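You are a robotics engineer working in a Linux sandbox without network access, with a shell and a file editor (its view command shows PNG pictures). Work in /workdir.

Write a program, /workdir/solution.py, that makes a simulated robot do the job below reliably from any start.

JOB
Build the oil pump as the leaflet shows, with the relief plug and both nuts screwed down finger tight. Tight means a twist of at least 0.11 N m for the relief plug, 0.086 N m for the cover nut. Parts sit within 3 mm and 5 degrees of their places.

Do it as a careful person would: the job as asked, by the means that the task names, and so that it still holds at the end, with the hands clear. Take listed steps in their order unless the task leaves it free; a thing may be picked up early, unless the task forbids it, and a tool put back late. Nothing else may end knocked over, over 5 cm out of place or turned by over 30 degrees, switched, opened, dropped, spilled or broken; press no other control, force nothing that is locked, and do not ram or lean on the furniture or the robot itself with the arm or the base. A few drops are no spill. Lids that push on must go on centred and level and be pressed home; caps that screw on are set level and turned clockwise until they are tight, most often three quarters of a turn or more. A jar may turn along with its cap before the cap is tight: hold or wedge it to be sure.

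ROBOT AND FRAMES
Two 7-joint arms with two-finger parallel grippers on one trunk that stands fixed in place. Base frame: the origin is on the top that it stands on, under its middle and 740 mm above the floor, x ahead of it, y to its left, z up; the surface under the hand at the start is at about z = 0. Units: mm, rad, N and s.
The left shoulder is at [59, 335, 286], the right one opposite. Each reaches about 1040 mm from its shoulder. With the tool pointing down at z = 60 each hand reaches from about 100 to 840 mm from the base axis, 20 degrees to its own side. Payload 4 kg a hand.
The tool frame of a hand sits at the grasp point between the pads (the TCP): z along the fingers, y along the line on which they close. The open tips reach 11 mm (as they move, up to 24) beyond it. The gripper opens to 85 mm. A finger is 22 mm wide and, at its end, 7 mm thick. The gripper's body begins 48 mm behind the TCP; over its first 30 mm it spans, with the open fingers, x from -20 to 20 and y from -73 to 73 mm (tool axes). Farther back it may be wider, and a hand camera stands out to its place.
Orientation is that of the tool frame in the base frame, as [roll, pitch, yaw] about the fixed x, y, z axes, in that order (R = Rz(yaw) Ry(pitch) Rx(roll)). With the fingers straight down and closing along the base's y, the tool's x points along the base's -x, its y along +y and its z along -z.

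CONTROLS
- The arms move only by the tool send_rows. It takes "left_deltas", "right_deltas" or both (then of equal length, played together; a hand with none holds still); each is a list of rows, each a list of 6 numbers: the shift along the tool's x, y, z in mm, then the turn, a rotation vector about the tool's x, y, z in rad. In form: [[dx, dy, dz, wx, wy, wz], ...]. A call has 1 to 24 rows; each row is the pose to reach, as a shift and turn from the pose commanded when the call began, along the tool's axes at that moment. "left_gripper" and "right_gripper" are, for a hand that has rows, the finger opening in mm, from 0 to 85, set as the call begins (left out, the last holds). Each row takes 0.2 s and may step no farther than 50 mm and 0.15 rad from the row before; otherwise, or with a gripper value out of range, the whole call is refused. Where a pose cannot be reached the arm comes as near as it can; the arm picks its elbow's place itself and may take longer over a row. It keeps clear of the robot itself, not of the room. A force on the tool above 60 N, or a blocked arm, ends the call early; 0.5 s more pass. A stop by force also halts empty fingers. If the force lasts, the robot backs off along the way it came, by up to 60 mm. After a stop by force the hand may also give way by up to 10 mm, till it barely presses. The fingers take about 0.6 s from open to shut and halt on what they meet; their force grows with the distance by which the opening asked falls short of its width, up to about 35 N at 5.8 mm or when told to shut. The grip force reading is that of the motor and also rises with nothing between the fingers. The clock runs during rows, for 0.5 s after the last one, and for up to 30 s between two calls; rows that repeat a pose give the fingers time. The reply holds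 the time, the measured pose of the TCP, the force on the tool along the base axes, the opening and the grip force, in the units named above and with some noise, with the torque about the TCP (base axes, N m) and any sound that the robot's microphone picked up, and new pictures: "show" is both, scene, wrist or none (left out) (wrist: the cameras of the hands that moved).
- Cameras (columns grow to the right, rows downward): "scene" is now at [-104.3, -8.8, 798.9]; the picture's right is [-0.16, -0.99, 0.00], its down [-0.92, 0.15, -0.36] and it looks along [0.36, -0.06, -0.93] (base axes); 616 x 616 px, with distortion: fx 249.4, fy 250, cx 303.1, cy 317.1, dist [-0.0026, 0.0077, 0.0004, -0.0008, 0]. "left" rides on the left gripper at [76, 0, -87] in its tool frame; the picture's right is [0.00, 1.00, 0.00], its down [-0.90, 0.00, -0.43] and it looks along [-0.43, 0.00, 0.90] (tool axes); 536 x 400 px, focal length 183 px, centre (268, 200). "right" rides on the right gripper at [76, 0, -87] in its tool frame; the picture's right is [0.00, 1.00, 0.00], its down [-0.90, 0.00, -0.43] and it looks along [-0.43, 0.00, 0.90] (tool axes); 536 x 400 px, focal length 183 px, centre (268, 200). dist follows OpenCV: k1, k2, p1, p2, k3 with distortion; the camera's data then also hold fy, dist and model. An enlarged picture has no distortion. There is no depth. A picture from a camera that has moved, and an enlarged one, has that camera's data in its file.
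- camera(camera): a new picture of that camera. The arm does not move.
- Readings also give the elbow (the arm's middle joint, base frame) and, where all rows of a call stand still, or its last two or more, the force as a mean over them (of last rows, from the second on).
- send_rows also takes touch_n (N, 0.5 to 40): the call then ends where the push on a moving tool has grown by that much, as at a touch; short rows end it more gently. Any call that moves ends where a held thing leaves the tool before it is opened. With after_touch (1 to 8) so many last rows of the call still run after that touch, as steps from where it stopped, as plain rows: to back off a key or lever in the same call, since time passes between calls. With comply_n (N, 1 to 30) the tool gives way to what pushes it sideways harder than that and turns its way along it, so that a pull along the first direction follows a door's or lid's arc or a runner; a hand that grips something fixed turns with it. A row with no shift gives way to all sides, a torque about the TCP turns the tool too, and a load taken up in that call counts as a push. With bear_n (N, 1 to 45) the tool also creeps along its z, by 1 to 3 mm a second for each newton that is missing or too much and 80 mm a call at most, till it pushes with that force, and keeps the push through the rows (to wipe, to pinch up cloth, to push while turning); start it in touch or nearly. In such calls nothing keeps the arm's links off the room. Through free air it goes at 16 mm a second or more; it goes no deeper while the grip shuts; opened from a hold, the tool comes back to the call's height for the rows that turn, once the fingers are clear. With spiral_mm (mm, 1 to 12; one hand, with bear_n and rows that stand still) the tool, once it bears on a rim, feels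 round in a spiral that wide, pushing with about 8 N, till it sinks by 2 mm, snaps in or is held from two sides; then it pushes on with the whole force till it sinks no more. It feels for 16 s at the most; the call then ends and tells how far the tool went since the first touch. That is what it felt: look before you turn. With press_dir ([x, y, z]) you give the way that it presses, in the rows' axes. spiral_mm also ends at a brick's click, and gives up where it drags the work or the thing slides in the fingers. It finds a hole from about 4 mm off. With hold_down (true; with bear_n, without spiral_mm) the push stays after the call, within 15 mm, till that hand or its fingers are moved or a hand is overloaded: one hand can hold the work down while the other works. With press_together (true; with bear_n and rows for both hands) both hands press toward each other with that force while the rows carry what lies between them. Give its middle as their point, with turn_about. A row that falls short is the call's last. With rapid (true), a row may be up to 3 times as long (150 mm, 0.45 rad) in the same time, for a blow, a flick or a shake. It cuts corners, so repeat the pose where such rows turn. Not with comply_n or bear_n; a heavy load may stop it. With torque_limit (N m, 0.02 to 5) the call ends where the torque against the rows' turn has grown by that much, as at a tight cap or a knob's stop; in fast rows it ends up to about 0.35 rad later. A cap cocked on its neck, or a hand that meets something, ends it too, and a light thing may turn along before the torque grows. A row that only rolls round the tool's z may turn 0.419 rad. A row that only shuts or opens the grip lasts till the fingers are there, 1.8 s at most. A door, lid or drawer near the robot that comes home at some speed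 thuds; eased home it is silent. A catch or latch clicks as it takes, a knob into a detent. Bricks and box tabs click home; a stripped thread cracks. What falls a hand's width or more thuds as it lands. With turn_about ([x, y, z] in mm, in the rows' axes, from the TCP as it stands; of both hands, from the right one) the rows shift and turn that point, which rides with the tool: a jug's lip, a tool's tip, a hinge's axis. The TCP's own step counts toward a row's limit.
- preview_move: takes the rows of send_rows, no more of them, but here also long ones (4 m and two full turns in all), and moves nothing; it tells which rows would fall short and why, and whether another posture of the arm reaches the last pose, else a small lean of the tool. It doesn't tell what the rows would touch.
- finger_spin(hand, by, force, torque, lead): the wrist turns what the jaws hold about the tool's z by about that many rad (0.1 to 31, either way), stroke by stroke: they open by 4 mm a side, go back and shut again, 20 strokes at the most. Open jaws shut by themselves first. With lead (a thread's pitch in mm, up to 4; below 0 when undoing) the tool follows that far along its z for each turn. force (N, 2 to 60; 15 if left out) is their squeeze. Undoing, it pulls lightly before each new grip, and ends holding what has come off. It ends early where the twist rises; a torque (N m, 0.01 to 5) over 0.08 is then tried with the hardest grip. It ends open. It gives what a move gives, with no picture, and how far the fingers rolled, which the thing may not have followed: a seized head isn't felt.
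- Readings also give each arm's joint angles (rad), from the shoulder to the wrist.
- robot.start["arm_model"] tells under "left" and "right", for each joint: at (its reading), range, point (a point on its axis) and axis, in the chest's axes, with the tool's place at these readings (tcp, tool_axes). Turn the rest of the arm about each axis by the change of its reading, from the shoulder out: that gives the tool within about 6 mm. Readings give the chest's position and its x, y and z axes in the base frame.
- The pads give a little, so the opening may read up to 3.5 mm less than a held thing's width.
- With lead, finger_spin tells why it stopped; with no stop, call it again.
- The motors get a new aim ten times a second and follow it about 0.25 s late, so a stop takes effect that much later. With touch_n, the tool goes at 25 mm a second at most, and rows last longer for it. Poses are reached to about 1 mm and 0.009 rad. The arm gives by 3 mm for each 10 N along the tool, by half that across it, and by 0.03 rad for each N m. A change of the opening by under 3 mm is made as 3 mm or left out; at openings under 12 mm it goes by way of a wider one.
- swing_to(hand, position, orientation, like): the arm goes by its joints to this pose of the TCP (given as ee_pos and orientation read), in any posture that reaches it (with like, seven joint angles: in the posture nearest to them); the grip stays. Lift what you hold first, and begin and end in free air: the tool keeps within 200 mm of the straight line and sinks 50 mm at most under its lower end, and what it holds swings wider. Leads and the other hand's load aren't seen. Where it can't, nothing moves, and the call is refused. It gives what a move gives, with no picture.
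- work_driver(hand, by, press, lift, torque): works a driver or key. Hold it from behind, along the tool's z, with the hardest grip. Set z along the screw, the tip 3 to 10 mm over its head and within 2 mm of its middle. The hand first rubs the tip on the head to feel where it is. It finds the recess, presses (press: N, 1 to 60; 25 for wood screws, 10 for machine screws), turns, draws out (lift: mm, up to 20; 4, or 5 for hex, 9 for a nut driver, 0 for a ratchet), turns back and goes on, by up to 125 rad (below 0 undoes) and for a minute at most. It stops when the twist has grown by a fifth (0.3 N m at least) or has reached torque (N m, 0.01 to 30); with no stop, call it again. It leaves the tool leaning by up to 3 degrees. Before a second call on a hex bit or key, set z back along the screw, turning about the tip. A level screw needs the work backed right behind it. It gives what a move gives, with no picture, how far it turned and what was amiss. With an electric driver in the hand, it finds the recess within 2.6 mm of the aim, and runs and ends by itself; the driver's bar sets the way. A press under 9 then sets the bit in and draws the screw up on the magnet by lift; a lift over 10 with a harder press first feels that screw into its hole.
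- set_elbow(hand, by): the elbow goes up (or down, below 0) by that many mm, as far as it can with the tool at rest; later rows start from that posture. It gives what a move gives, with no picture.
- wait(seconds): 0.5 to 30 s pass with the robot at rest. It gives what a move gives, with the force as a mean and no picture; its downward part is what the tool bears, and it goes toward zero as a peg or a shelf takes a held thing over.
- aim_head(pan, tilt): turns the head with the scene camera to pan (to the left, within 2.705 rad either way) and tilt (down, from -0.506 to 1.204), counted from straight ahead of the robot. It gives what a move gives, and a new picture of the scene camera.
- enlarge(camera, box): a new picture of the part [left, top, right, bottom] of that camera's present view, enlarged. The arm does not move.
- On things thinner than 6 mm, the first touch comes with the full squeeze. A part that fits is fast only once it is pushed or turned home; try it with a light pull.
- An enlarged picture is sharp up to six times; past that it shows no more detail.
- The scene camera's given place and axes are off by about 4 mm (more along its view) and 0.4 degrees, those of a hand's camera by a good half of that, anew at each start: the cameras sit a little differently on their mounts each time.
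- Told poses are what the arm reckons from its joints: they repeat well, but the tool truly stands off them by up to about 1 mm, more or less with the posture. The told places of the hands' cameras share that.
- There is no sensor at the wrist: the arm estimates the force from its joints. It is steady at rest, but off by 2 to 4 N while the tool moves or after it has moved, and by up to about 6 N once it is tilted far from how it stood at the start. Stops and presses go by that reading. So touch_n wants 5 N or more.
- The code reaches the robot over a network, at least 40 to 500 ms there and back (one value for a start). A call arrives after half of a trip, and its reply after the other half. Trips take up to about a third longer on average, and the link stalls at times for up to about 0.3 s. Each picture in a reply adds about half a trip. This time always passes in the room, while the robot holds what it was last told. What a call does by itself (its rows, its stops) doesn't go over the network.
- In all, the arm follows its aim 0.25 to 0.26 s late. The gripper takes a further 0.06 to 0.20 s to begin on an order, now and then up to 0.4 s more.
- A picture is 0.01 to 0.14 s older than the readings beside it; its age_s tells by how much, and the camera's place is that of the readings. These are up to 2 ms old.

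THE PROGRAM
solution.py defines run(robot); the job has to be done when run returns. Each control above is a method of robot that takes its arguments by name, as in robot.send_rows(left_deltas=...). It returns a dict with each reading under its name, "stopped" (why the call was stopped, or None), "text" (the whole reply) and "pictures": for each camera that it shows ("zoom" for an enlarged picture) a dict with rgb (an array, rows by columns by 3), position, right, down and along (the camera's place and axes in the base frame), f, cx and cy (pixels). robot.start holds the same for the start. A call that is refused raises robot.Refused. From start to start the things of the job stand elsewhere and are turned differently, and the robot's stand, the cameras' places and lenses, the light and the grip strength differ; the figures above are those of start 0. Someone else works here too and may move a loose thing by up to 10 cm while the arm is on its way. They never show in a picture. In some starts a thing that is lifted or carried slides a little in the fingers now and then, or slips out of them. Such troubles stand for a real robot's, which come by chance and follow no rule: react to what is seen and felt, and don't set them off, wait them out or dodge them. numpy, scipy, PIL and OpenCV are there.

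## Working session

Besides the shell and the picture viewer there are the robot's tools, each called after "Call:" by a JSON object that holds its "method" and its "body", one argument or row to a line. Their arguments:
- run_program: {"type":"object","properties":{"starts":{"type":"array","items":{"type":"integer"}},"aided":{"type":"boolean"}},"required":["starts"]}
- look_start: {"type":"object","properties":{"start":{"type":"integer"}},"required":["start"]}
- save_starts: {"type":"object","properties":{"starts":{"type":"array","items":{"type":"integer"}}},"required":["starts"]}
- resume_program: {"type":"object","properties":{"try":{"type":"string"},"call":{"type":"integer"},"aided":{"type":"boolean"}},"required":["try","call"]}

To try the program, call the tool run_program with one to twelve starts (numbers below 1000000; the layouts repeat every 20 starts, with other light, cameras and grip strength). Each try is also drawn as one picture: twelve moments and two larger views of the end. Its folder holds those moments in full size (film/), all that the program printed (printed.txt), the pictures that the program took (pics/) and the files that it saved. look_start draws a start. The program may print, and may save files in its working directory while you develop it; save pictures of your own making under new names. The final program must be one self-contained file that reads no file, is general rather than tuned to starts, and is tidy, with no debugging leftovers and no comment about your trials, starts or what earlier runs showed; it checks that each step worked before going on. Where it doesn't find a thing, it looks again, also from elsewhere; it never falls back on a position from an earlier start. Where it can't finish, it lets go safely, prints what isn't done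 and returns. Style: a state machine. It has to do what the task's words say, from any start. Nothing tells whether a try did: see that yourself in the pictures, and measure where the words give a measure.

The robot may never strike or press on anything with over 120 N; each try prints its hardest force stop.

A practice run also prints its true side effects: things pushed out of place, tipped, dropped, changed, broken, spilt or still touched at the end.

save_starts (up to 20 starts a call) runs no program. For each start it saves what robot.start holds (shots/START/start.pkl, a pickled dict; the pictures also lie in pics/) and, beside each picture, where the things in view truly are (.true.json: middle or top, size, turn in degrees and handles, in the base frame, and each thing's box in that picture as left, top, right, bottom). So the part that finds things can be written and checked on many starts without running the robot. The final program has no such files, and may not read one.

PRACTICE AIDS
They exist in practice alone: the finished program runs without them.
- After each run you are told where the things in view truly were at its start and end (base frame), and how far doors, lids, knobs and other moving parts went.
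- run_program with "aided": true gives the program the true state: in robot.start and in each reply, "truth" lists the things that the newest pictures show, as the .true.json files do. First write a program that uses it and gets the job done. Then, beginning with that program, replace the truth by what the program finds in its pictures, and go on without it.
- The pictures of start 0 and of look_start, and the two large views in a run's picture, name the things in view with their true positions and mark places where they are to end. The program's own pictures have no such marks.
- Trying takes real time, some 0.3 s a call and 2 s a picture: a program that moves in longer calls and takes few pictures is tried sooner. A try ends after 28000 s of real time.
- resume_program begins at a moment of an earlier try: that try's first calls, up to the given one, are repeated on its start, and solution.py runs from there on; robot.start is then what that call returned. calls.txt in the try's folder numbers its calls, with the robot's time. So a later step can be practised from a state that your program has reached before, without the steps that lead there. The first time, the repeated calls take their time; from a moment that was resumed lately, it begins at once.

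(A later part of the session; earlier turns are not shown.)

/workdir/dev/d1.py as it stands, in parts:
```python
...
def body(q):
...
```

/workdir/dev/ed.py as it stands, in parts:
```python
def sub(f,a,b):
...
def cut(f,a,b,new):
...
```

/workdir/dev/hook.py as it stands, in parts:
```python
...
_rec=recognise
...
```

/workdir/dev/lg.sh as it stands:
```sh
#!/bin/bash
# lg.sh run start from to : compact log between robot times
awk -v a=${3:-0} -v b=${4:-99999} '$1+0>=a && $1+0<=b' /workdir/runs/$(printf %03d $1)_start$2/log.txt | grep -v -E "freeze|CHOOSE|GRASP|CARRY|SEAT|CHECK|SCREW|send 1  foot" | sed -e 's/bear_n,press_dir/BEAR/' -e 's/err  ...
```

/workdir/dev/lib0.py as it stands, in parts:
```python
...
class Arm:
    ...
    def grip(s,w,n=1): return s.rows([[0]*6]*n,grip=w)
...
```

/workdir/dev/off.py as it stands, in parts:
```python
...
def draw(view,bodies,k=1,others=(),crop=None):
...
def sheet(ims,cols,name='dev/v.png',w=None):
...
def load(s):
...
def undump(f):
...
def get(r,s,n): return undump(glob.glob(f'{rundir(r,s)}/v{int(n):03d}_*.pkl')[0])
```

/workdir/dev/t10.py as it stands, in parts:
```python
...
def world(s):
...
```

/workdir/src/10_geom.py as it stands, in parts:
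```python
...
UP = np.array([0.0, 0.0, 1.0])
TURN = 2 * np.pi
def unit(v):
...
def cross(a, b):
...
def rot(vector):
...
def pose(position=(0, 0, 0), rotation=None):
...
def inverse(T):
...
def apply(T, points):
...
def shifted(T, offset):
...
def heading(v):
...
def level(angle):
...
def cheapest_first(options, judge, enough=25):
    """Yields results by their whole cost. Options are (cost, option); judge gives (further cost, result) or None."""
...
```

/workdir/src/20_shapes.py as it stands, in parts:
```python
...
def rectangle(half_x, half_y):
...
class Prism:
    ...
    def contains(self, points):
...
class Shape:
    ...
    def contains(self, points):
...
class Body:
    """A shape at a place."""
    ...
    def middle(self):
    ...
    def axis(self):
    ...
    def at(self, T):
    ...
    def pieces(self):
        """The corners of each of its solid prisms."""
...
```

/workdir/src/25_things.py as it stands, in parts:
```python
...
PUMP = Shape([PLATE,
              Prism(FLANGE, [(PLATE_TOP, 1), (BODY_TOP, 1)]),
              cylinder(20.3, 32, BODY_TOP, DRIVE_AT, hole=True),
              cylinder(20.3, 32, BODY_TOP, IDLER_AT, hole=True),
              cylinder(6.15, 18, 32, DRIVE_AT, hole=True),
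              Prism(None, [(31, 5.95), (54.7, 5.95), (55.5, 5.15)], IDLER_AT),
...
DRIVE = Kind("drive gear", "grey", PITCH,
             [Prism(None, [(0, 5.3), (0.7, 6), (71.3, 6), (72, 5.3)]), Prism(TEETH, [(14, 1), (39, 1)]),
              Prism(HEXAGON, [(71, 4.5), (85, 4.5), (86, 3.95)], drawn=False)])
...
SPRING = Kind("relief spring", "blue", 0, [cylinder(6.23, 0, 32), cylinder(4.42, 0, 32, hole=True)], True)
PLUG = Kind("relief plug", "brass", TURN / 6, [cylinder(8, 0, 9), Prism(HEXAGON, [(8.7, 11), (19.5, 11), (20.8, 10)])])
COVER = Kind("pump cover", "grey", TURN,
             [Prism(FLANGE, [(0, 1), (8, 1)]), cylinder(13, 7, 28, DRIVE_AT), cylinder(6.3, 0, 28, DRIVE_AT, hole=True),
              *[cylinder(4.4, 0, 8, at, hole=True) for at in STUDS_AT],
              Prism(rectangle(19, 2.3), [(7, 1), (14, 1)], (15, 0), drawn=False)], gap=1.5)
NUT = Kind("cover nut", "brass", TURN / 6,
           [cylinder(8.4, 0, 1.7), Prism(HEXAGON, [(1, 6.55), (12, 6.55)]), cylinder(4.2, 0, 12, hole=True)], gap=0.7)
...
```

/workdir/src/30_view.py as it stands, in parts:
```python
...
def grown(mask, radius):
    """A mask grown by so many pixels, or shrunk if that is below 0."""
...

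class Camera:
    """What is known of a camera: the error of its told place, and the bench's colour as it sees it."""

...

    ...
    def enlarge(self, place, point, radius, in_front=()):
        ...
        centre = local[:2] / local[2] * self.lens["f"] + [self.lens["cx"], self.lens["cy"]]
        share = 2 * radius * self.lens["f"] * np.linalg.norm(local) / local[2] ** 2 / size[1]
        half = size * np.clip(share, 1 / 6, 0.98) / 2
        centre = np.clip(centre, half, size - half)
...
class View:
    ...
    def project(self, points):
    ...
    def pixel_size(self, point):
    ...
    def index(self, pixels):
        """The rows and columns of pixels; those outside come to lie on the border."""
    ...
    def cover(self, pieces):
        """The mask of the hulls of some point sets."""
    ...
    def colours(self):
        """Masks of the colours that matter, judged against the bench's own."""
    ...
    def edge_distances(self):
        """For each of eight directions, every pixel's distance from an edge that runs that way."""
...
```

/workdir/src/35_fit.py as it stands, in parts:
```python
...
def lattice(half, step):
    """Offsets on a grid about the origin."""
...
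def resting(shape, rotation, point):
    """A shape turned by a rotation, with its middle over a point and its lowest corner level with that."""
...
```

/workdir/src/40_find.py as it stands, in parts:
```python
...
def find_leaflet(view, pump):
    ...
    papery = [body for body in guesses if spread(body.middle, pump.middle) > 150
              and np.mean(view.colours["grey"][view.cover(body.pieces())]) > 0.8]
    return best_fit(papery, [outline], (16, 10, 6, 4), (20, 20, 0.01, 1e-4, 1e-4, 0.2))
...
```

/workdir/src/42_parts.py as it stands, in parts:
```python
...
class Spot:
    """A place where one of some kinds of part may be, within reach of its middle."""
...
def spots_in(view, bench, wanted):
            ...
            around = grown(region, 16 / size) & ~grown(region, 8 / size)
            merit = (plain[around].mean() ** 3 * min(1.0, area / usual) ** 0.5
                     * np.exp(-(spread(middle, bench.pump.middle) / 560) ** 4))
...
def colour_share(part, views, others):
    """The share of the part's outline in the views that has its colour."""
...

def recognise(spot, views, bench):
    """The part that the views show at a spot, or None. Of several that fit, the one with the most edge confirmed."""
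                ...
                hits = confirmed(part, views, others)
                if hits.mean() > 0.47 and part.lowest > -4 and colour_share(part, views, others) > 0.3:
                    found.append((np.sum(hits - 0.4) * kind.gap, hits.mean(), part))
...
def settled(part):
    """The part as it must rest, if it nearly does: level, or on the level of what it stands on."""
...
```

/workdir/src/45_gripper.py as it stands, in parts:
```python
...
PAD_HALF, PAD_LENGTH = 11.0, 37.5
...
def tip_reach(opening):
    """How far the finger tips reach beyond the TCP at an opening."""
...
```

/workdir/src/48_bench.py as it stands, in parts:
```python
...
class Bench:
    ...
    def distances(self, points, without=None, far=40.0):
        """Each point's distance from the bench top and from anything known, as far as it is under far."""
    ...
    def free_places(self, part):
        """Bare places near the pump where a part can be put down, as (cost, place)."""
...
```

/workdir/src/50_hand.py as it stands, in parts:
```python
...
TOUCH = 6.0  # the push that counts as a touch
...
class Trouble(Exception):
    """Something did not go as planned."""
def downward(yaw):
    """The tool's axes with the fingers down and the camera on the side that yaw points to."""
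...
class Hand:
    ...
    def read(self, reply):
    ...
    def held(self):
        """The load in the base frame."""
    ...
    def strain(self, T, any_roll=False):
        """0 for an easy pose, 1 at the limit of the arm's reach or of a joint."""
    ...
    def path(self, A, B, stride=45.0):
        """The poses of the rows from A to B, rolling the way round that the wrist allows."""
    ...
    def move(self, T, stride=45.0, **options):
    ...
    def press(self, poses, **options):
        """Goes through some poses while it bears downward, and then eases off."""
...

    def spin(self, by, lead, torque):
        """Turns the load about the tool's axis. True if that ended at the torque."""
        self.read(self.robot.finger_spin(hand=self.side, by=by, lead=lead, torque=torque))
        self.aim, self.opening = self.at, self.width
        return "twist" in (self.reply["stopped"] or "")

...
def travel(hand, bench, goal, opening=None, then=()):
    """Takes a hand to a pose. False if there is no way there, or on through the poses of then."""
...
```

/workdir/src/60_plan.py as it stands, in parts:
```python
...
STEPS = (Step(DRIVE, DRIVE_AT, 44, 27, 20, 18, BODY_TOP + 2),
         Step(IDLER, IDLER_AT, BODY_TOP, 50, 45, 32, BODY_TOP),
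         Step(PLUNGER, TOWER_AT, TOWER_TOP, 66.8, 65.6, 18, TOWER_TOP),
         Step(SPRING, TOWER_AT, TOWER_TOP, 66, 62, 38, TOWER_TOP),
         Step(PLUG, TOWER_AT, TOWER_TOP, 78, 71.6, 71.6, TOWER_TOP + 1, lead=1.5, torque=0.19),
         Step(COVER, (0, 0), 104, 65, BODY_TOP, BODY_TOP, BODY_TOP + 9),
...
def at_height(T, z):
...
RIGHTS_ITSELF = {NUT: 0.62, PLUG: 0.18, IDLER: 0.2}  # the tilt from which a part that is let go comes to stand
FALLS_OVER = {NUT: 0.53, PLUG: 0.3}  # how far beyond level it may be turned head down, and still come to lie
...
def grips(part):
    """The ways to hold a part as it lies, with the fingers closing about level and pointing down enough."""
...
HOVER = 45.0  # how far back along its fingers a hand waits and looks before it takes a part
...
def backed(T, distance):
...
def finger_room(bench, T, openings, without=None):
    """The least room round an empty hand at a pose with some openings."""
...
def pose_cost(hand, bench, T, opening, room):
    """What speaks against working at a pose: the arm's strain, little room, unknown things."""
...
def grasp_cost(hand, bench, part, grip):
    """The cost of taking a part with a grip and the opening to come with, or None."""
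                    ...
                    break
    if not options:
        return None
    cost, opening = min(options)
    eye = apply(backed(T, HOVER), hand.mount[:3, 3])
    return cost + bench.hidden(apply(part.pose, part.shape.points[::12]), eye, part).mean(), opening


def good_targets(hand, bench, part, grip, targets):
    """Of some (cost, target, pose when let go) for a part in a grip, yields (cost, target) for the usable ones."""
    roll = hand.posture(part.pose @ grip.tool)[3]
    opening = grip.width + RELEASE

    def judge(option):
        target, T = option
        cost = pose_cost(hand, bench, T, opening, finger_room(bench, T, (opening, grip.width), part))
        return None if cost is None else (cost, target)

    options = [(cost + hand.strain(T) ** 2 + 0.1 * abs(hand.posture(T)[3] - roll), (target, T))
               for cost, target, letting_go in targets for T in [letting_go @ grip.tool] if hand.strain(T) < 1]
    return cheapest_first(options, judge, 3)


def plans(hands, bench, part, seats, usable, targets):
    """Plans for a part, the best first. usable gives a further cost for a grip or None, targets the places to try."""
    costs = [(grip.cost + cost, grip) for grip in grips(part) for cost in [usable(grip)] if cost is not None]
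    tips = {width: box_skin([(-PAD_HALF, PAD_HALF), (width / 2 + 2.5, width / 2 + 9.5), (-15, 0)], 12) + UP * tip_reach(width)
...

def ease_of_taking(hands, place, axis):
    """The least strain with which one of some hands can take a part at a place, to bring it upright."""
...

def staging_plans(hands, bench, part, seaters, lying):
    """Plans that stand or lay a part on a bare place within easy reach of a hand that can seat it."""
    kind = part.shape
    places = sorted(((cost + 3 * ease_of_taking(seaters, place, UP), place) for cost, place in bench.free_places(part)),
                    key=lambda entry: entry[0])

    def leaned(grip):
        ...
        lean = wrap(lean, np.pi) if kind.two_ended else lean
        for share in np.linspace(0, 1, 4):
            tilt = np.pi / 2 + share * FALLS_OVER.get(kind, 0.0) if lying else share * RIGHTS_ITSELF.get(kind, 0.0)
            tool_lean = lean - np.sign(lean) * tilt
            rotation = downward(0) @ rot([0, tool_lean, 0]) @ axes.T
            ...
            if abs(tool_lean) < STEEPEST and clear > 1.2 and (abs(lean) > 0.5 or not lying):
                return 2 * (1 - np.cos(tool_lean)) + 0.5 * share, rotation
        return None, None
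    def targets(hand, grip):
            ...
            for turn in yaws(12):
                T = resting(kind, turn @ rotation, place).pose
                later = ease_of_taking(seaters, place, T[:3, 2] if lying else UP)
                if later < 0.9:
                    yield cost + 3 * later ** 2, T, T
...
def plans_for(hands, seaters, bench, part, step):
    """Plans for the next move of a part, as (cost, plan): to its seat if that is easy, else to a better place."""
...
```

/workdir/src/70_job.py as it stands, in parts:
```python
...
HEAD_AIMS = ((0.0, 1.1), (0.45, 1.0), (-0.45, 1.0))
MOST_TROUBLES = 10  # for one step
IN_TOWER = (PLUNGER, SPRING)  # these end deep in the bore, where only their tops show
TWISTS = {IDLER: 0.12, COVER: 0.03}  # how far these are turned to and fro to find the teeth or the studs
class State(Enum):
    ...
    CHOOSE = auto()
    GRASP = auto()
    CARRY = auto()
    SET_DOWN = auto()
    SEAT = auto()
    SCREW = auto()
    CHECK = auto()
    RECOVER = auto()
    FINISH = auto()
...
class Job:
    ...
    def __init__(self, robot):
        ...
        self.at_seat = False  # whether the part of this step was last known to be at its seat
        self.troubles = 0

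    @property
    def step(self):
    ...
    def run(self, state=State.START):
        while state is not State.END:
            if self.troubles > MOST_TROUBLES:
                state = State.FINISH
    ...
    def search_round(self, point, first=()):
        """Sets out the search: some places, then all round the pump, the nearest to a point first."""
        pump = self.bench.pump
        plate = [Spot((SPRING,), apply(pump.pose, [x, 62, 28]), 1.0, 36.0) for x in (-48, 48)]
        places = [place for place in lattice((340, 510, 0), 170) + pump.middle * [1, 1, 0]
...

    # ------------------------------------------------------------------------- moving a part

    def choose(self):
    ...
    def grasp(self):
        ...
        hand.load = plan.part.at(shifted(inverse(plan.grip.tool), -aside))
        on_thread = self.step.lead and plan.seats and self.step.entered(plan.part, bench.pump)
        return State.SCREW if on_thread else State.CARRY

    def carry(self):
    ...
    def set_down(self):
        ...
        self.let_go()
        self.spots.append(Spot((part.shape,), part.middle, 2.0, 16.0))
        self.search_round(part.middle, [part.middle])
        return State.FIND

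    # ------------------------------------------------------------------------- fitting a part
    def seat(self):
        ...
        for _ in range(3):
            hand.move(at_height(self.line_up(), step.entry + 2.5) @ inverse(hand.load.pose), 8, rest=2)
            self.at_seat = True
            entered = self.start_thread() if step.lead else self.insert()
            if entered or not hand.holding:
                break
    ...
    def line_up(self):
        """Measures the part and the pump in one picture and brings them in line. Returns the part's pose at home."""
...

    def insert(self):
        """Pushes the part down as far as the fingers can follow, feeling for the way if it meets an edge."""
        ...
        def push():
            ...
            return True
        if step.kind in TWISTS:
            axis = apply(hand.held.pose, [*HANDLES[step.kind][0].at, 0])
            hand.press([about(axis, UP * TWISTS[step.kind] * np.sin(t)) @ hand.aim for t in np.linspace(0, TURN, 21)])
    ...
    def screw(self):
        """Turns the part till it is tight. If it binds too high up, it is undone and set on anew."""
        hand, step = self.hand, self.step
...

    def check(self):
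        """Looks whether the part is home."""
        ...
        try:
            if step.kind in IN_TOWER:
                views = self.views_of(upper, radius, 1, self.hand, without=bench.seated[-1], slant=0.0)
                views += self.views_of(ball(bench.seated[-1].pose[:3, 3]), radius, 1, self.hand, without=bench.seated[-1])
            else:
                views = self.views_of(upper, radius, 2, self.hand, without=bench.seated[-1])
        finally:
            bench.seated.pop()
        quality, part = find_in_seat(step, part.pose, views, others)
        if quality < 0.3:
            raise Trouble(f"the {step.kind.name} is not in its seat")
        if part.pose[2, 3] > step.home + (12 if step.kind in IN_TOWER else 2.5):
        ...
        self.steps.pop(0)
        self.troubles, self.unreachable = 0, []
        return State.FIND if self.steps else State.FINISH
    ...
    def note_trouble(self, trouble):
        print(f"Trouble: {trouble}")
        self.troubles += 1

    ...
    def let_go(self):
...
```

```bash
cd /workdir && cat > /tmp/t2.py <<'EOF'
__name__='x'
exec(open('dev/t10.py').read())
np.set_printoptions(precision=2)
H,bench=world(5)
bench.seated.append(Body(DRIVE,bench.pump.pose@pose([-17,0,18])))
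print(bench.pump.pose[:3,3],[h.middle for h in bench.holders],bench.leaflet.middle)
step=STEPS[4]
part=resting(step.kind,rot(UP*1.0)@rot([0,np.pi,0]),np.array((375,-101,0),float))
seaters=[h for h in H if not step.lead or h.strain(bench.pump.pose@pose([*step.at,95],downward(0)),True)<1]
print([h.side for h in seaters])
bench.parts.append(part)
c,p=next(plans_for([(h,0) for h in H],seaters,bench,part,step))
tg=next(p.targets)[1]; bench.parts.remove(part)
Rm=tg[:3,:3]; Rm=rot(unit(cross(UP,Rm[:,2]))*(1.7-np.arccos(Rm[2,2])))@Rm
part=settled(resting(part.shape,Rm,part.at(tg).middle*[1,1,0])); bench.parts.append(part)
print(part.pose)
from collections import Counter
cnt=Counter()
for g in grips(part):
    axes=g.tool[:3,:3]; lean=np.arctan2(axes[2,0],-axes[2,2])
    if abs(lean)<1.25:
        for h in H:
            T=part.pose@g.tool
            cnt[(h.side,round(float(lean),2),g.width,round(float(h.strain(T)),1),round(finger_room(bench,T,(g.width+9,),part)>1),grasp_cost(h,bench,part,g) is not None)]+=1
for k,v in sorted(cnt.items()): print(k,v)
EOF
python /tmp/t2.py
```

```text
[300.06  30.34  -0.01] [array([ 293.89, -183.69,   11.  ]), array([294.49, 245.77,  13.  ])] [613.26 -97.98 132.5 ]
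['left', 'right']
[[ -0.    -0.13   0.99 409.69]
 [ -1.    -0.     0.   200.  ]
 [  0.    -0.99  -0.13  13.42]
 [  0.     0.     0.     1.  ]]
('left', -1.05, 16, 1.2, 1, False) 17
('left', -1.05, 25.4, 1.2, 1, False) 21
('left', -0.79, 16, 1.2, 1, False) 15
('left', -0.79, 25.4, 1.2, 1, False) 15
('left', 0.79, 16, 0.0, 0, False) 15
('left', 0.79, 25.4, 0.0, 0, False) 10
('left', 0.79, 25.4, 0.1, 0, False) 5
('left', 1.05, 16, 0.0, 1, True) 17
('left', 1.05, 25.4, 0.0, 1, True) 21
('right', -1.05, 16, 1.9, 1, False) 2
('right', -1.05, 16, 2.0, 1, False) 11
('right', -1.05, 16, 2.1, 1, False) 4
('right', -1.05, 25.4, 2.0, 1, False) 5
('right', -1.05, 25.4, 2.1, 1, False) 13
('right', -1.05, 25.4, 2.2, 1, False) 3
('right', -0.79, 16, 2.7, 1, False) 3
('right', -0.79, 16, 2.8, 1, False) 10
('right', -0.79, 16, 2.9, 1, False) 2
('right', -0.79, 25.4, 2.9, 1, False) 11
('right', -0.79, 25.4, 3.0, 1, False) 4
('right', 0.79, 16, 2.7, 0, False) 3
('right', 0.79, 16, 2.8, 0, False) 10
('right', 0.79, 16, 2.9, 0, False) 2
('right', 0.79, 25.4, 2.9, 0, False) 11
('right', 0.79, 25.4, 3.0, 0, False) 4
('right', 1.05, 16, 1.9, 1, False) 2
('right', 1.05, 16, 2.0, 1, False) 11
('right', 1.05, 16, 2.1, 1, False) 4
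('right', 1.05, 25.4, 2.0, 1, False) 5
('right', 1.05, 25.4, 2.1, 1, False) 13
('right', 1.05, 25.4, 2.2, 1, False) 3
```

```bash
cd /workdir && grep -h -i -B1 -A3 "warning" runs/02[46]_*/printed.txt | head -20; grep -E "spot [0-9]+ spring" runs/02[46]_*/log.txt | sed -e 's/  */ /g' | cut -c1-150; dev/lg.sh 24 0 | grep -E "spin|in seat"
```

```text
numpy/_core/fromnumeric.py:3860: RuntimeWarning: Mean of empty slice.
  return _methods._mean(a, axis=axis, dtype=dtype,
numpy/_core/_methods.py:144: RuntimeWarning: invalid value encountered in scalar divide
  ret = ret.dtype.type(ret / rcount)
Trouble: the relief plunger is not home
Trouble: the relief plunger is not where it was
runs/024_start0/log.txt: 139.2 spot 20 spring [440.5 -20.11 15. ] 0.98 -> spring [440.21 -20.48 16. ] t0 0.73
runs/024_start0/log.txt: 442.2 spot 65 spring [442.07 -20.98 15. ] 0.99 -> spring [440.27 -20.41 16. ] t0 0.63
runs/024_start1/log.txt: 192.8 spot 34 spring [ 230.12 -209.81 15. ] 0.91 -> spring [ 229.98 -210.01 16. ] t0 0.74
runs/024_start1/log.txt: 511.3 spot 70 spring [ 229.46 -210.39 15.54] 2.00 -> spring [ 238.9 -199.7 16. ] t0 0.72
runs/024_start7/log.txt: 224.8 spot 36 spring [150.81 230.93 15. ] 0.83 -> spring [150.13 230.98 16. ] t0 0.74
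runs/024_start8/log.txt: 181.5 spot 32 spring [248.66 144.42 15. ] 0.89 -> spring [248.75 144.76 16. ] t0 0.69
runs/026_start2/log.txt: 258.1 spot 48 spring [ 361.8 -121.78 28. ] 1.00 -> spring [373.79 -89.21 6.33] t90 0.63
runs/026_start2/log.txt: 468.4 spot 79 spring [ 361.8 -121.78 28. ] 1.00 -> spring [373.94 -89.17 6.58] t89 0.56
runs/026_start2/log.txt: 512.1 spot 90 spring [ 361.8 -121.78 28. ] 1.00 -> spring [373.74 -90.06 6.63] t89 0.35
runs/026_start2/log.txt: 555.2 spot 101 spring [ 361.8 -121.78 28. ] 1.00 -> spring [ 385.66 -102.98 8.79] t80 0.33
runs/026_start2/log.txt: 597.0 spot 113 spring [ 361.8 -121.78 28. ] 1.00 -> spring [373.71 -88.94 6.26] t90 0.70
runs/026_start2/log.txt: 634.4 spot 124 spring [ 361.8 -121.78 28. ] 1.00 -> spring [373.96 -88.87 6.31] t90 0.70
runs/026_start2/log.txt: 672.1 spot 135 spring [ 361.8 -121.78 28. ] 1.00 -> spring [373.89 -89.01 6.3 ] t90 0.69
runs/026_start2/log.txt: 710.2 spot 146 spring [ 361.8 -121.78 28. ] 1.00 -> spring [373.9 -88.81 6.7 ] t88 0.60
runs/026_start2/log.txt: 748.7 spot 157 spring [ 361.8 -121.78 28. ] 1.00 -> spring [373.74 -88.88 6.25] t90 0.65
runs/026_start2/log.txt: 786.5 spot 168 spring [ 361.8 -121.78 28. ] 1.00 -> spring [373.9 -88.84 6.28] t90 0.69
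runs/026_start2/log.txt: 825.1 spot 179 spring [ 361.8 -121.78 28. ] 1.00 -> spring [373.65 -88.88 6.32] t90 0.68
runs/026_start4/log.txt: 187.7 spot 29 spring [ 344.64 -282.96 15. ] 0.91 -> spring [ 344.42 -282.79 16. ] t0 0.78
runs/026_start5/log.txt: 210.1 spot 34 spring [221.84 105.63 15. ] 0.96 -> spring [228.03 106.79 6.27] t90 0.58
runs/026_start5/log.txt: 543.5 spot 70 spring [460. 200. 16.] 2.00 -> spring [459.19 199.04 16. ] t0 0.80
runs/026_start6/log.txt: 244.4 spot 38 spring [107.04 186.36 15. ] 0.84 -> spring [106.75 185.76 16. ] t0 0.89
 304.6 in seat 46 0.68 [0.22 0.25 -1.03] turn [0.14 -0.16 0. ] colour 1.00
 345.3 in seat 50 0.74 [-0.17 -0.04 -0.54] turn [-0.04 0.26 0.03] colour 1.00
 389.6 in seat 54 0.80 [-0.73 -0.17 -1.97] turn [-0.19 0. 2.85] colour 1.00
 481.7 in seat 70 0.72 [-0.58 -0.49 -1.11] turn [0.67 -0.51 -0.02] colour 1.00
 574.2 spin (24.0, 1.5, 0.19) foot [0.69 66.53 72.73] tilt 1.03 w 32.60 15.01 6 None
 622.4 spin (24.0, 1.5, 0.19) foot [-0.2 66.8 71.12] tilt 1.01 w 32.60 6.51 5 the twist at the wrist rose to the torque asked for
 635.2 in seat 74 0.87 [-0.3 0.09 -0.31] turn [-0.02 0.09 0.61] colour 1.00
 683.1 in seat 78 0.80 [-0.74 0.91 0.13] turn [0.14 -0.08 -0.16] colour 1.00
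 780.6 spin (24.0, 1.25, 0.15) foot [52.15 25.36 68.57] tilt 0.69 w 21.10 14.14 6 None
 851.3 spin (24.0, 1.25, 0.15) foot [51.85 23.72 65.98] tilt 0.94 w 21.10 15.71 6 None
 887.4 spin (24.0, 1.25, 0.15) foot [51.98 24.91 64.58] tilt 1.03 w 21.10 4.28 4 the twist at the wrist rose to the torque asked for
 900.0 in seat 82 0.80 [-0.32 -0.25 -0.95] turn [0.32 0.02 49.22] colour 1.00
 995.5 spin (24.0, 1.25, 0.15) foot [-51.96 -23.86 68.77] tilt 0.43 w 21.10 15.01 6 None
1065.3 spin (24.0, 1.25, 0.15) foot [-52.36 -22.68 66.28] tilt 0.57 w 21.10 15.71 6 None
1099.8 spin (24.0, 1.25, 0.15) foot [-52.4 -23.62 65.68] tilt 0.47 w 20.50 3.37 4 the twist at the wrist rose to the torque asked for
1112.4 in seat 86 0.83 [-0.36 0.07 -0.7 ] turn [0.02 0.09 -12.22] colour 1.00
```

```bash
cd /workdir && cat > /tmp/t3.py <<'EOF'
exec(open('dev/off.py').read())
np.set_printoptions(precision=2,suppress=True)
ims=[]
for f in sorted(glob.glob('runs/02[3-6]_*/v*_rec.pkl')):
    d=pickle.load(open(f,'rb'))
    if d['spot'][0]!=['SPRING']: continue
    d=undump(f); b=d['bodies'][0]; bench=d['bench']
    if not b: print(f,None,d['spot'][1]); continue
    core=b.middle+0.7*(apply(b.pose,b.shape.corners)-b.middle)
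    sunk=PUMP.contains(apply(inverse(bench.pump.pose),core)).mean()
    tex=[]
    for v in d['views']:
        m=grown(v.cover(b.pieces()),-1.5/v.pixel_size(b.middle))&v.clear
        e=v.edge_distances.min(0)*v.pixel_size(b.middle)
        tex.append((e[m]<1.0).mean())
    print(f[5:22],b.middle,f'sunk {sunk:.2f}',np.array(tex))
    if len(ims)<12 and ('start2' not in f or len([1 for i in ims])%3==0): ims.append(draw(d['views'][0],[],1,crop=(b.middle,28,200)))
sheet(ims,6)
EOF
python /tmp/t3.py; cat runs/025_start15/log.txt | cut -c1-160 | grep -E "spot|TROUBLE" | tail -12
```

```text
024_start0/v020_r [440.21 -20.48  16.  ] sunk 0.00 [1. 1. 1.]
024_start0/v065_r [440.27 -20.41  16.  ] sunk 0.00 [1.   1.   0.98]
024_start1/v034_r [ 229.98 -210.01   16.  ] sunk 0.00 [1. 1. 1.]
024_start1/v070_r [ 238.9 -199.7   16. ] sunk 0.00 [0.99 1.   1.  ]
024_start7/v036_r [150.13 230.98  16.  ] sunk 0.00 [1. 1. 1.]
024_start8/v032_r [248.75 144.76  16.  ] sunk 0.00 [1. 1. 1.]
026_start2/v048_r [373.79 -89.21   6.33] sunk 1.00 [0.42 0.48 0.41]
026_start2/v079_r [373.94 -89.17   6.58] sunk 1.00 [0.42 0.48 0.42]
026_start2/v090_r [373.74 -90.06   6.63] sunk 1.00 [0.58 0.46 0.35]
026_start2/v101_r [ 385.66 -102.98    8.79] sunk 0.96 [0.48 0.43 0.37]
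026_start2/v113_r [373.71 -88.94   6.26] sunk 0.93 [0.63 0.47 0.38]
026_start2/v124_r [373.96 -88.87   6.31] sunk 0.90 [0.63 0.47 0.39]
026_start2/v135_r [373.89 -89.01   6.3 ] sunk 0.99 [0.63 0.47 0.4 ]
026_start2/v146_r [373.9  -88.81   6.7 ] sunk 0.90 [0.63 0.47 0.42]
026_start2/v157_r [373.74 -88.88   6.25] sunk 0.92 [0.63 0.47 0.4 ]
026_start2/v168_r [373.9  -88.84   6.28] sunk 0.90 [0.63 0.47 0.39]
026_start2/v179_r [373.65 -88.88   6.32] sunk 0.91 [0.62 0.47 0.39]
026_start4/v029_r [ 344.42 -282.79   16.  ] sunk 0.00 [1. 1. 1.]
026_start5/v034_r [228.03 106.79   6.27] sunk 0.00 [0.99 1.   1.  ]
026_start5/v070_r [459.19 199.04  16.  ] sunk 0.00 [1. 1. 1.]
026_start6/v038_r [106.75 185.76  16.  ] sunk 0.00 [0.99 1.   1.  ]cat: runs/025_start15/log.txt: No such file or directory
```

View /workdir/dev/v.png

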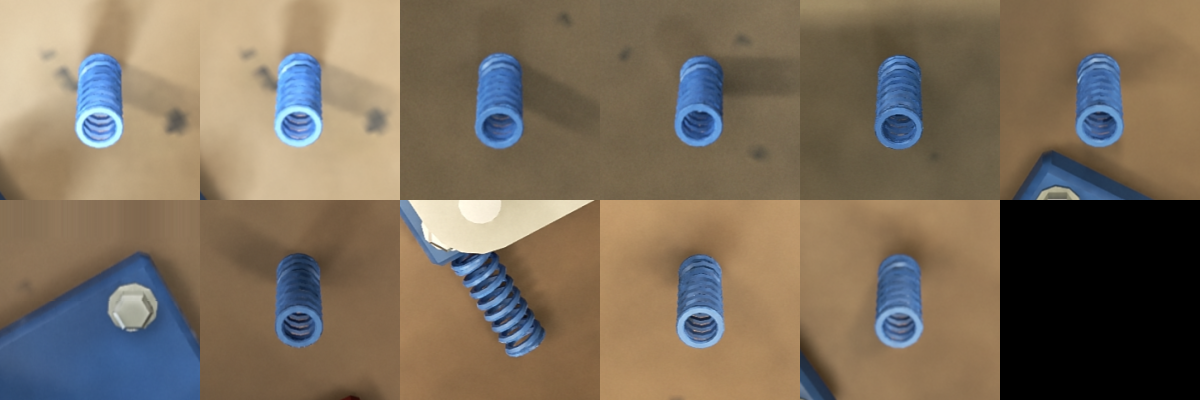

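```bash
cd /workdir && cat > /tmp/e2.py <<'EOF'
exec(open('dev/ed.py').read())
# B
sub('src/42_parts.py','''def recognise(spot, views, bench):''','''def plausible(part, views, others, pump):
    """Whether a part has its colour and lies neither in the bench nor in the pump. A spring has to show coils."""
    core = part.middle + 0.7 * (apply(part.pose, part.shape.corners) - part.middle)
    if part.lowest < -4 or PUMP.contains(apply(inverse(pump.pose), core)).mean() > 0.15:
        return False
    if part.shape is SPRING:
        inner = apply(part.pose, lattice((2, 2, 12), 2) + SPRING.middle)
        gaps = [view.edge_distances[(slice(None), *view.index(view.project(inner)))].min(0) * view.pixel_size(part.middle)
                for view in views]
        if np.mean(np.array(gaps) < 1.0) < 0.7:
            return False
    return colour_share(part, views, others) > 0.3


def recognise(spot, views, bench):''')
sub('src/42_parts.py','if hits.mean() > 0.47 and part.lowest > -4 and colour_share(part, views, others) > 0.3:','if hits.mean() > 0.47 and plausible(part, views, others, bench.pump):')
sub('src/40_find.py','''              and np.mean(view.colours["grey"][view.cover(body.pieces())]) > 0.8]''','''              and share(view.colours["grey"], view.cover(body.pieces())) > 0.8]''')
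sub('src/42_parts.py','plain[around].mean() ** 3','share(plain, around) ** 3')
sub('src/30_view.py','''class Camera:''','''def share(mask, region):
    """How much of a region lies in a mask."""
    return np.count_nonzero(mask & region) / max(np.count_nonzero(region), 1)


class Camera:''')
sub('src/30_view.py','''        share = 2 * radius * self.lens["f"] * np.linalg.norm(local) / local[2] ** 2 / size[1]
        half = size * np.clip(share, 1 / 6, 0.98) / 2''','''        scale = 2 * radius * self.lens["f"] * np.linalg.norm(local) / local[2] ** 2 / size[1]
        half = size * np.clip(scale, 1 / 6, 0.98) / 2''')
sub('src/70_job.py','''plate = [Spot((SPRING,), apply(pump.pose, [x, 62, 28]), 1.0, 36.0) for x in (-48, 48)]''','''plate = [Spot((SPRING,), apply(pump.pose, [x, y, 28]), 1.0, 36.0) for x, y in PLATE_PLACES]''')
sub('src/70_job.py','''MOST_TROUBLES = 10  # for one step
''','''PLATE_PLACES = ((48, 62), (-48, 62), (60, -25), (-60, 10))  # where the blue spring may lie unseen on the blue plate
MOST_EFFORTS = 16  # how often things may go wrong or a part be put down, in one step
''')
# staging look-ahead
cut('src/60_plan.py','def ease_of_taking','def staging_plans','''def ease_of_taking(hands, bench, place, turn=None):
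    """The least strain with which one of some hands can take a part that stands at a place.

    With turn, the part lies there with its head that way, and is to be taken at a slant.
    """
    if turn is None:
        return min(hand.strain(pose(place + 40 * UP, downward(0)), any_roll=True) for hand in hands)
    poses = [pose(place + 35 * UP, rot(0.8 * level(turn + np.pi / 2)) @ downward(turn + side)) for side in (0, np.pi)]
    return min((max(hand.strain(T), hand.strain(backed(T, HOVER))) for T in poses for hand in hands
                if min(finger_room(bench, backed(T, back), [40]) for back in (0, HOVER)) > 5), default=np.inf)


''')
sub('src/60_plan.py','''    places = sorted(((cost + 3 * ease_of_taking(seaters, place, UP), place) for cost, place in bench.free_places(part)),
                    key=lambda entry: entry[0])
''','''    ease = lru_cache(maxsize=None)(lambda place, turn=None: ease_of_taking(seaters, bench, np.array(place), turn))
    places = sorted((cost + 3 * ease(tuple(place)), tuple(place)) for cost, place in bench.free_places(part))
''')
sub('src/60_plan.py','''                T = resting(kind, turn @ rotation, place).pose
                later = ease_of_taking(seaters, place, T[:3, 2] if lying else UP)
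''','''                T = resting(kind, turn @ rotation, np.array(place)).pose
                later = ease(place, round(heading(T[:3, 2]), 2)) if lying else ease(place)
''')
sub('src/60_plan.py','''        for share in np.linspace(0, 1, 4):
            tilt = np.pi / 2 + share * FALLS_OVER.get(kind, 0.0) if lying else share * RIGHTS_ITSELF.get(kind, 0.0)
''','''        for daring in np.linspace(0, 1, 4):
            tilt = np.pi / 2 + daring * FALLS_OVER.get(kind, 0.0) if lying else daring * RIGHTS_ITSELF.get(kind, 0.0)
''')
sub('src/60_plan.py','0.5 * share, rotation','0.5 * daring, rotation')
open('src/60_plan.py','a').write('''def drags(hands, bench, part):
    """Ways to draw a cornered part into the open with a corner of the shut fingers, the best first.

    Each is (cost, (hand, the tool's pose on top of the part, the way to go)).
    """
    corners = apply(part.pose, part.shape.corners)
    foot, top = (np.r_[part.middle[:2], z] for z in (corners[:, 2].min(), corners[:, 2].max()))
    upper = corners[corners[:, 2] > part.middle[2]]
    tips = np.c_[rectangle(PAD_HALF, 7), np.full(4, tip_reach(0))]
    options = []
    for turn, length in itertools.product(np.arange(24) * TURN / 24, (20, 35)):
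        way = length * level(turn)
        if min(bench.distances(upper + s * way, part).min() for s in (0.25, 0.5, 1)) < 0.5:
            continue
        room = bench.distances(np.array([top + way + 25 * UP]), part)[0]
        falls = bench.distances(np.array([foot + way + 8 * level(turn) - 2 * UP]), part)[0] > 0
        for lean, roll, hand in itertools.product((0.3, 0.5), (1, 3, 5, 7), hands):
            axes = rot(lean * level(turn + np.pi / 2)) @ downward(turn + roll * np.pi / 4)
            lowest = min(tips @ axes.T, key=lambda corner: corner[2])
            options.append((100 / max(room, 1) + 2 * falls + lean, (hand, pose(top - lowest, axes), way)))

    def judge(option):
        hand, T, way = option
        costs = [pose_cost(hand, bench, P, 0, finger_room(bench, P, [0], part))
                 for P in (T, backed(T, 20), shifted(T, way / 2), shifted(T, way))]
        return None if None in costs else (max(costs), option)

    return cheapest_first(options, judge)


''')
J='src/70_job.py'
sub(J,'''    GRASP = auto()
''','''    DRAG = auto()
    GRASP = auto()
''')
sub(J,'''    SCREW = auto()
''','''    SCREW = auto()
    UNSCREW = auto()
''')
sub(J,'''        self.troubles = 0

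''','''        self.efforts = 0

''')
sub(J,'self.troubles > MOST_TROUBLES','self.efforts > MOST_EFFORTS')
sub(J,'self.troubles, self.unreachable = 0, []','self.efforts, self.unreachable = 0, []')
sub(J,'self.troubles += 1','self.efforts += 1')
sub(J,'''        if not options:
            bench.parts = [part for part in bench.parts if part.shape is not step.kind]
            raise Trouble(f"there is no way to take the {step.kind.name}")
        self.plan = min(options, key=lambda entry: entry[0])[1]
        return State.GRASP
''','''        if not options:
            self.note_trouble(f"there is no way to take the {step.kind.name} as it lies")
            return State.DRAG
        self.plan = min(options, key=lambda entry: entry[0])[1]
        return State.GRASP

    def drag(self):
        """Draws a part that can't be taken to where there is more room. It is then looked for anew."""
        bench = self.bench
        part = next(part for part in bench.parts if part.shape is self.step.kind)
        choices = [] if self.step.entered(part, bench.pump) else drags(self.hands, bench, part)
        place = part.middle
        for _, (hand, start, way) in itertools.islice(choices, 0, 20, 5):
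            self.use(hand)
            if travel(hand, bench, backed(start, HOVER), 0.0, then=[start, shifted(start, way)]):
                if not hand.move(backed(start, 3), 8, rest=2, touch_n=TOUCH):
                    hand.press([hand.aim] * 5)
                    hand.press(hand.path(hand.aim, shifted(hand.aim, way), 2.5))
                    place = place + way
                hand.move(backed(hand.aim, HOVER), 15)
                break
        bench.parts.remove(part)
        self.look_again(part.shape, place)
        return State.FIND
''')
sub(J,'''        on_thread = self.step.lead and plan.seats and self.step.entered(plan.part, bench.pump)
        return State.SCREW if on_thread else State.CARRY
''','''        return State.UNSCREW if self.step.lead and self.step.entered(plan.part, bench.pump) else State.CARRY
''')
sub(J,'''        self.spots.append(Spot((part.shape,), part.middle, 2.0, 16.0))
        self.search_round(part.middle, [part.middle])
        return State.FIND
''','''        self.efforts += 1
        self.look_again(part.shape, part.middle)
        return State.FIND
''')
sub(J,'''    # ------------------------------------------------------------------------- moving a part
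''','''    def look_again(self, kind, point):
        """Sets out the search for a part that has just been left at a point."""
        self.spots.append(Spot((kind,), point, 2.0, 20.0))
        self.search_round(point, [point])

    # ------------------------------------------------------------------------- moving a part
''')
sub(J,'''            hand.move(at_height(self.line_up(), step.entry + 2.5) @ inverse(hand.load.pose), 8, rest=2)
            self.at_seat = True
            entered = self.start_thread() if step.lead else self.insert()
''','''            home = self.line_up()
            hand.move(at_height(home, step.entry + 2.5) @ inverse(hand.load.pose), 8, rest=2)
            self.at_seat = True
            entered = self.start_thread() if step.lead else self.insert(home)
''')
sub(J,'def insert(self):','def insert(self, home):')
sub(J,'''        if step.kind in TWISTS:
            axis''','''        if step.kind in IN_TOWER:
            for turn in np.arange(7) * 2.4:
                foot = hand.held.pose[2, 3]
                clear = at_height(home, foot + 5 if foot < step.inside + 4 else step.entry + 4)
                hand.move(shifted(clear, 0.7 * level(turn)) @ inverse(hand.load.pose), 8, rest=2)
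                if push():
                    return True
            return hand.held.pose[2, 3] < step.inside + 4
        if step.kind in TWISTS:
            axis''')
sub(J,'''        """Turns the part till it is tight. If it binds too high up, it is undone and set on anew."""''','''        """Turns the part till it is tight."""''')
sub(J,'''    def check(self):''','''    def unscrew(self):
        """Takes off a part that has not gone home on its thread, to set it on anew."""
        hand, step = self.hand, self.step
        for _ in range(4):
            hand.spin(-24.0, -step.lead)
            if hand.width < self.plan.grip.width + 2.5:
                return State.CARRY
        self.let_go()
        raise Trouble(f"the {step.kind.name} does not come off")

    def check(self):''')
sub('src/50_hand.py','''    def spin(self, by, lead, torque):
        """Turns the load about the tool's axis. True if that ended at the torque."""
        self.read(self.robot.finger_spin(hand=self.side, by=by, lead=lead, torque=torque))
        self.aim, self.opening = self.at, self.width
''','''    def spin(self, by, lead, torque=0.3):
        """Turns the load about the tool's axis. True if that ended at the torque."""
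        self.read(self.robot.finger_spin(hand=self.side, by=by, lead=lead, torque=torque))
        self.aim, self.opening = self.at, self.width
''')
sub('src/60_plan.py','66.8, 65.6, 18','66.1, 65.6, 18')
EOF
python /tmp/e2.py && python /tmp/t1.py 2>&1 | tail -14; cat > /tmp/t4.py <<'EOF'
__name__='x'
exec(open('dev/t10.py').read())
np.set_printoptions(precision=1)
H,bench=world(15)
bench.seated+= [Body(COVER,bench.pump.pose@pose([0,0,57])),Body(PLUG,bench.pump.pose@pose([0,66,71.6]))]
P=inverse(bench.pump.pose)
for part in [p for p in bench.parts if p.shape is NUT]:
    print(apply(P,part.middle),part.axis)
    t0=time.time()
    for c,(h,T,way) in itertools.islice(drags(H,bench,part),0,20,5): print(round(c,1),h.side,apply(P,T[:3,3]),P[:3,:3]@T[:3,2]*10,P[:3,:3]@way,finger_room(bench,T,[0],part),time.time()-t0)
EOF
python /tmp/t4.py
```

```text
cover nut 3.1 (375, -101, 0) | 13.9 r tilt 15>45 w17+9 z4 to [415. 200.] t120 | 10.6 r tilt 7>54 w13+14 z-1 to [457. 200.] t36 | 4.0 r tilt 0>0 w13+14 z3 16s
relief plug 3.1 (375, -101, 0) | 12.7 r tilt 45>28 w16+14 z2 to [411. 195.] t107 | 11.5 l tilt 37>60 w25+14 z3 to [460. 400.] t0 | 2.6 l tilt 0>0 w22+14 z11 9s
relief plug 3.1 (250, 200, 0) | 15.0 r tilt 15>58 w16+14 z3 to [ 420. -190.] t107 | 9.9 r tilt 37>60 w22+14 z7 to [420. 240.] t0 | 3.5 l tilt 0>0 w22+14 z11 9s
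cover nut 1.7 (375, -101, 0) | 12.9 r tilt 7>0 w13+5 z-4 to [417. 195.] t90 | 10.7 l tilt 52>9 w13+14 z-8 to [457. 198.] t36 | 3.2 l tilt 0>0 w13+14 z3 9s
relief plug 1.7 (375, -101, 0) | 12.0 r tilt 39>57 w22+5 z1 to [420. 199.] t3 | 2.8 r tilt 0>0 w22+14 z11 2s
relief plug 1.7 (250, 200, 0) | 15.4 l tilt 39>30 w22+14 z-6 to [455. 191.] t90 | 9.2 l tilt 52>45 w22+14 z4 to [460. 200.] t0 | 2.6 l tilt 0>0 w22+14 z11 5s
relief plunger 1.6 (375, -101, 0) | 12.7 r tilt 15>15 w14+5 z-1 to [470. 200.] t90 | 10.3 r tilt 45>45 w14+14 z2 to [420. 200.] t0 | 4.8 r tilt 0>0 w14+14 z14 5s
idler gear 1.6 (375, -101, 0) | 10.0 r tilt 30>56 w38+14 z0 to [420. 199.] t4 | 2.6 r tilt 0>0 w38+14 z15 6s
idler gear 1.6 (250, 200, 0) | 12.1 r tilt 15>15 w38+9 z1 to [454. 211.] t90 | 8.0 r tilt 45>41 w38+14 z1 to [459. 200.] t4 | 3.2 r tilt 0>0 w38+14 z15 6s
drive gear 1.2 (375, -101, 0) | 5.8 r tilt 39>30 w12+14 z48 58s
drive gear 1.2 (250, 200, 0) | 6.8 l tilt 39>30 w12+14 z48 30s
drive gear 1.2 (560, 250, 0) | 6.9 l tilt 39>30 w12+14 z48 14s
drive gear 1.9 (375, -101, 0) | 11.6 r tilt 7>15 w12+9 z46 to [438. 163.] t90 | 7.5 l tilt 60>30 w12+14 z48 27s
drive gear 1.9 (250, 200, 0) | 11.9 r tilt 7>15 w12+9 z46 to [438. 163.] t90 | 7.5 l tilt 60>30 w12+14 z48 21s
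[257.  137.   18.6] [-0.4  0.9 -0.2]
3.8 left [254.4 135.8  55.3] [-1.2  4.6 -8.8] [  9.1 -33.8   0. ] 7.617279331630453 0.43392109870910645
3.8 right [253.  132.9  54.9] [-0.8 -2.9 -9.6] [ 9.1 33.8  0. ] 6.9815130036447925 0.5063178539276123
3.8 right [254.2 132.   54.9] [-0.  -3.  -9.6] [ 0. 20.  0.] 6.981510680616939 0.5777454376220703
3.8 right [261.  132.9  54.9] [ 0.8 -2.9 -9.6] [-5.2 19.3  0. ] 7.422650679855909 0.6488256454467773
[25. 60. 18.] [0. 0. 1.]
```

```bash
cd /workdir && cat >> /tmp/t4.py <<'EOF'
corners = apply(part.pose, part.shape.corners); top=np.r_[part.middle[:2],corners[:,2].max()]; upper = corners[corners[:, 2] > part.middle[2]]
tips = np.c_[rectangle(PAD_HALF, 7), np.full(4, tip_reach(0))]
res=[]
for turn in np.arange(24)*TURN/24:
    way=35*level(turn); free=min(bench.distances(upper + s * way, part).min() for s in (0.25, 0.5, 1))
    for lean,roll in itertools.product((0.3,.5,.7,.9),np.arange(16)/2):
        axes = rot(lean * level(turn + np.pi / 2)) @ downward(turn + roll * np.pi / 4)
        lows=sorted(tips @ axes.T, key=lambda corner: corner[2]); lowest=lows[0] if lows[1][2]-lows[0][2]>0.1 else (lows[0]+lows[1])/2
        T=pose(top-lowest,axes)
        res.append((round(finger_room(bench,T,[0],part),1),round(free,1),round(np.degrees(heading(P[:3,:3]@way))),lean,roll,[round(h.strain(T),1) for h in H]))
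for l in (.3,.5,.7,.9):
  for r in sorted([r for r in res if r[3]==l],key=lambda r:-r[0])[:6]: print(*r)
EOF
python /tmp/t4.py | tail -24
```

```text
-4.1 4.6 90 0.3 1.5 [0.0, 0.0]
-4.1 4.6 90 0.3 5.5 [0.0, 0.0]
-5.0 -12.0 -105 0.3 2.5 [0.3, np.float64(1.3)]
-5.0 -12.0 -105 0.3 6.5 [np.float64(1.0), 0.0]
-5.2 1.9 105 0.3 1.5 [0.0, 0.0]
-5.2 1.9 105 0.3 5.5 [0.0, 0.0]
-3.5 8.0 30 0.5 1.5 [0.0, 0.0]
-3.5 8.0 30 0.5 5.5 [0.0, np.float64(0.5)]
-3.8 6.7 75 0.5 1.5 [0.0, 0.0]
-3.8 6.7 75 0.5 5.5 [0.0, 0.0]
-4.1 -4.9 -30 0.5 2.5 [0.0, 2.0]
-4.1 -4.9 -30 0.5 6.5 [0.0, 2.0]
-1.3 8.0 30 0.7 1.5 [np.float64(0.0), 0.0]
-1.3 8.0 30 0.7 5.5 [np.float64(0.0), 0.0]
-1.4 12.0 0 0.7 2.0 [0.0, 0.7]
-1.4 12.0 0 0.7 6.0 [0.0, 0.7]
-2.2 8.6 60 0.7 1.5 [np.float64(0.0), 0.0]
-2.2 8.6 60 0.7 5.5 [np.float64(0.0), 0.0]
0.9 8.6 60 0.9 1.5 [1.2, 0.0]
0.9 8.6 60 0.9 5.5 [1.2, 0.0]
-0.0 7.0 15 0.9 2.0 [0.9, 0.1]
-0.0 7.0 15 0.9 6.0 [0.9, 0.1]
-0.1 12.0 0 0.9 2.0 [np.float64(0.2), 0.8]
-0.1 12.0 0 0.9 6.0 [np.float64(0.2), 0.8]
```

```bash
cd /workdir && head -8 /tmp/t4.py | grep -v "for part\|print\|t0" > /tmp/t5.py && cat >> /tmp/t5.py <<'EOF'
part=[p for p in bench.parts if p.shape is NUT][1]
corners = apply(part.pose, part.shape.corners); top=np.r_[part.middle[:2],corners[:,2].max()]
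res=[]
for lean,d in [(0,0)]+list(itertools.product((.12,.25),np.arange(-2,8)*TURN/24)):
  for roll,dx,dy in itertools.product(np.arange(12)*TURN/24,(-10,-7,0,7,10),(-6,0,6)):
        axes = bench.pump.pose[:3,:3]@rot(lean * level(d + np.pi / 2)) @ downward(roll)
        T=pose(top-axes@[dx,dy,tip_reach(0)]+UP*7*np.tan(lean),axes)
        res.append((round(finger_room(bench,T,[0],part),1),lean,round(np.degrees(d)),round(np.degrees(roll)),dx,dy))
for l in (0,.12,.25):
  for r in sorted([r for r in res if r[1]==l],key=lambda r:-r[0])[:5]: print(*r)
  for r in sorted([r for r in res if r[1]==l and abs(r[4])<8 and not r[5]],key=lambda r:-r[0])[:2]: print('  ',*r)
EOF
python /tmp/t5.py
```

```text
-1.0 0 0 0 -10 6
-1.2 0 0 165 7 -6
-1.3 0 0 15 -10 6
-1.8 0 0 165 10 -6
-2.1 0 0 0 -10 0
   -2.1 0 0 0 -7 0
   -4.0 0 0 150 7 0
1.7 0.12 75 0 -10 6
1.4 0.12 75 0 -10 0
1.1 0.12 60 15 -10 6
1.0 0.12 75 15 -10 6
0.9 0.12 75 15 -10 0
   0.1 0.12 60 0 -7 0
   -0.3 0.12 45 0 -7 0
3.8 0.25 60 15 -10 6
3.5 0.25 75 0 -10 6
3.4 0.25 75 15 -10 6
3.3 0.25 75 15 -10 0
3.1 0.25 60 165 10 -6
   2.8 0.25 60 0 -7 0
   2.4 0.25 60 15 -7 0
```

```bash
cd /workdir && head -8 /tmp/t4.py | grep -v "for part\|print\|t0" > /tmp/t5.py && cat >> /tmp/t5.py <<'EOF'
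part=[p for p in bench.parts if p.shape is NUT][1]
corners = apply(part.pose, part.shape.corners); top=np.r_[part.middle[:2],corners[:,2].max()]
res=[]
for lean,d,dx,ahead in itertools.product((.25,.4,.55,.7),np.arange(-2,8)*TURN/24,(-8,-4,0,4,8),(0,3)):
        axes = bench.pump.pose[:3,:3]@rot(lean * level(d + np.pi / 2)) @ downward(d+np.pi/2)
        T=pose(top+ahead*bench.pump.pose[:3,:3]@level(d)-axes@[dx,7,tip_reach(0)],axes)
        res.append((round(finger_room(bench,T,[0],part),1),lean,round(np.degrees(d)),dx,ahead,axes[2,1].round(2)))
for l in (.25,.4,.55,.7):
  for dx in (0,4,8):
   print([r[:5] for a in (0,3) for r in sorted([r for r in res if r[1]==l and abs(r[3])==dx and r[4]==a],key=lambda r:-r[0])[:2]],r'',res[0][5])
EOF
python /tmp/t5.py | sed 's/np.float64//g'
```

```text
[(-8.3, 0.25, 75, 0, 0), (-8.6, 0.25, -15, 0, 0), (-7.7, 0.25, -30, 0, 3), (-7.7, 0.25, -15, 0, 3)]  -0.25
[(-4.8, 0.25, 75, 4, 0), (-5.0, 0.25, 90, 4, 0), (-4.6, 0.25, 75, 4, 3), (-5.0, 0.25, 90, 4, 3)]  -0.25
[(-1.2, 0.25, 90, 8, 0), (-4.0, 0.25, 75, 8, 0), (-1.2, 0.25, 90, 8, 3), (-3.0, 0.25, 75, 8, 3)]  -0.25
[(-4.9, 0.4, -15, 0, 0), (-5.7, 0.4, 0, 0, 0), (-3.0, 0.4, 0, 0, 3), (-4.8, 0.4, 15, 0, 3)]  -0.25
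[(-3.7, 0.4, 45, 4, 0), (-4.3, 0.4, 75, 4, 0), (-3.0, 0.4, -15, -4, 3), (-3.0, 0.4, 0, -4, 3)]  -0.25
[(-1.0, 0.4, 90, 8, 0), (-1.2, 0.4, 75, 8, 0), (-0.9, 0.4, 75, 8, 3), (-1.7, 0.4, 60, 8, 3)]  -0.25
[(-3.7, 0.55, 0, 0, 0), (-4.3, 0.55, 60, 0, 0), (-0.7, 0.55, 0, 0, 3), (-2.6, 0.55, 15, 0, 3)]  -0.25
[(-1.6, 0.55, 60, 4, 0), (-2.0, 0.55, 30, 4, 0), (-0.3, 0.55, 60, 4, 3), (-0.7, 0.55, 0, -4, 3)]  -0.25
[(-0.1, 0.55, 75, 8, 0), (-1.0, 0.55, 90, 8, 0), (1.2, 0.55, 60, 8, 3), (0.7, 0.55, 75, 8, 3)]  -0.25
[(-1.4, 0.7, 0, 0, 0), (-2.7, 0.7, 45, 0, 0), (-0.1, 0.7, 0, 0, 3), (-0.4, 0.7, 15, 0, 3)]  -0.25
[(0.6, 0.7, 45, 4, 0), (0.5, 0.7, 60, 4, 0), (2.0, 0.7, 45, 4, 3), (1.6, 0.7, 0, -4, 3)]  -0.25
[(2.3, 0.7, 75, 8, 0), (0.6, 0.7, 60, 8, 0), (4.0, 0.7, 75, 8, 3), (3.2, 0.7, 60, 8, 3)]  -0.25
```

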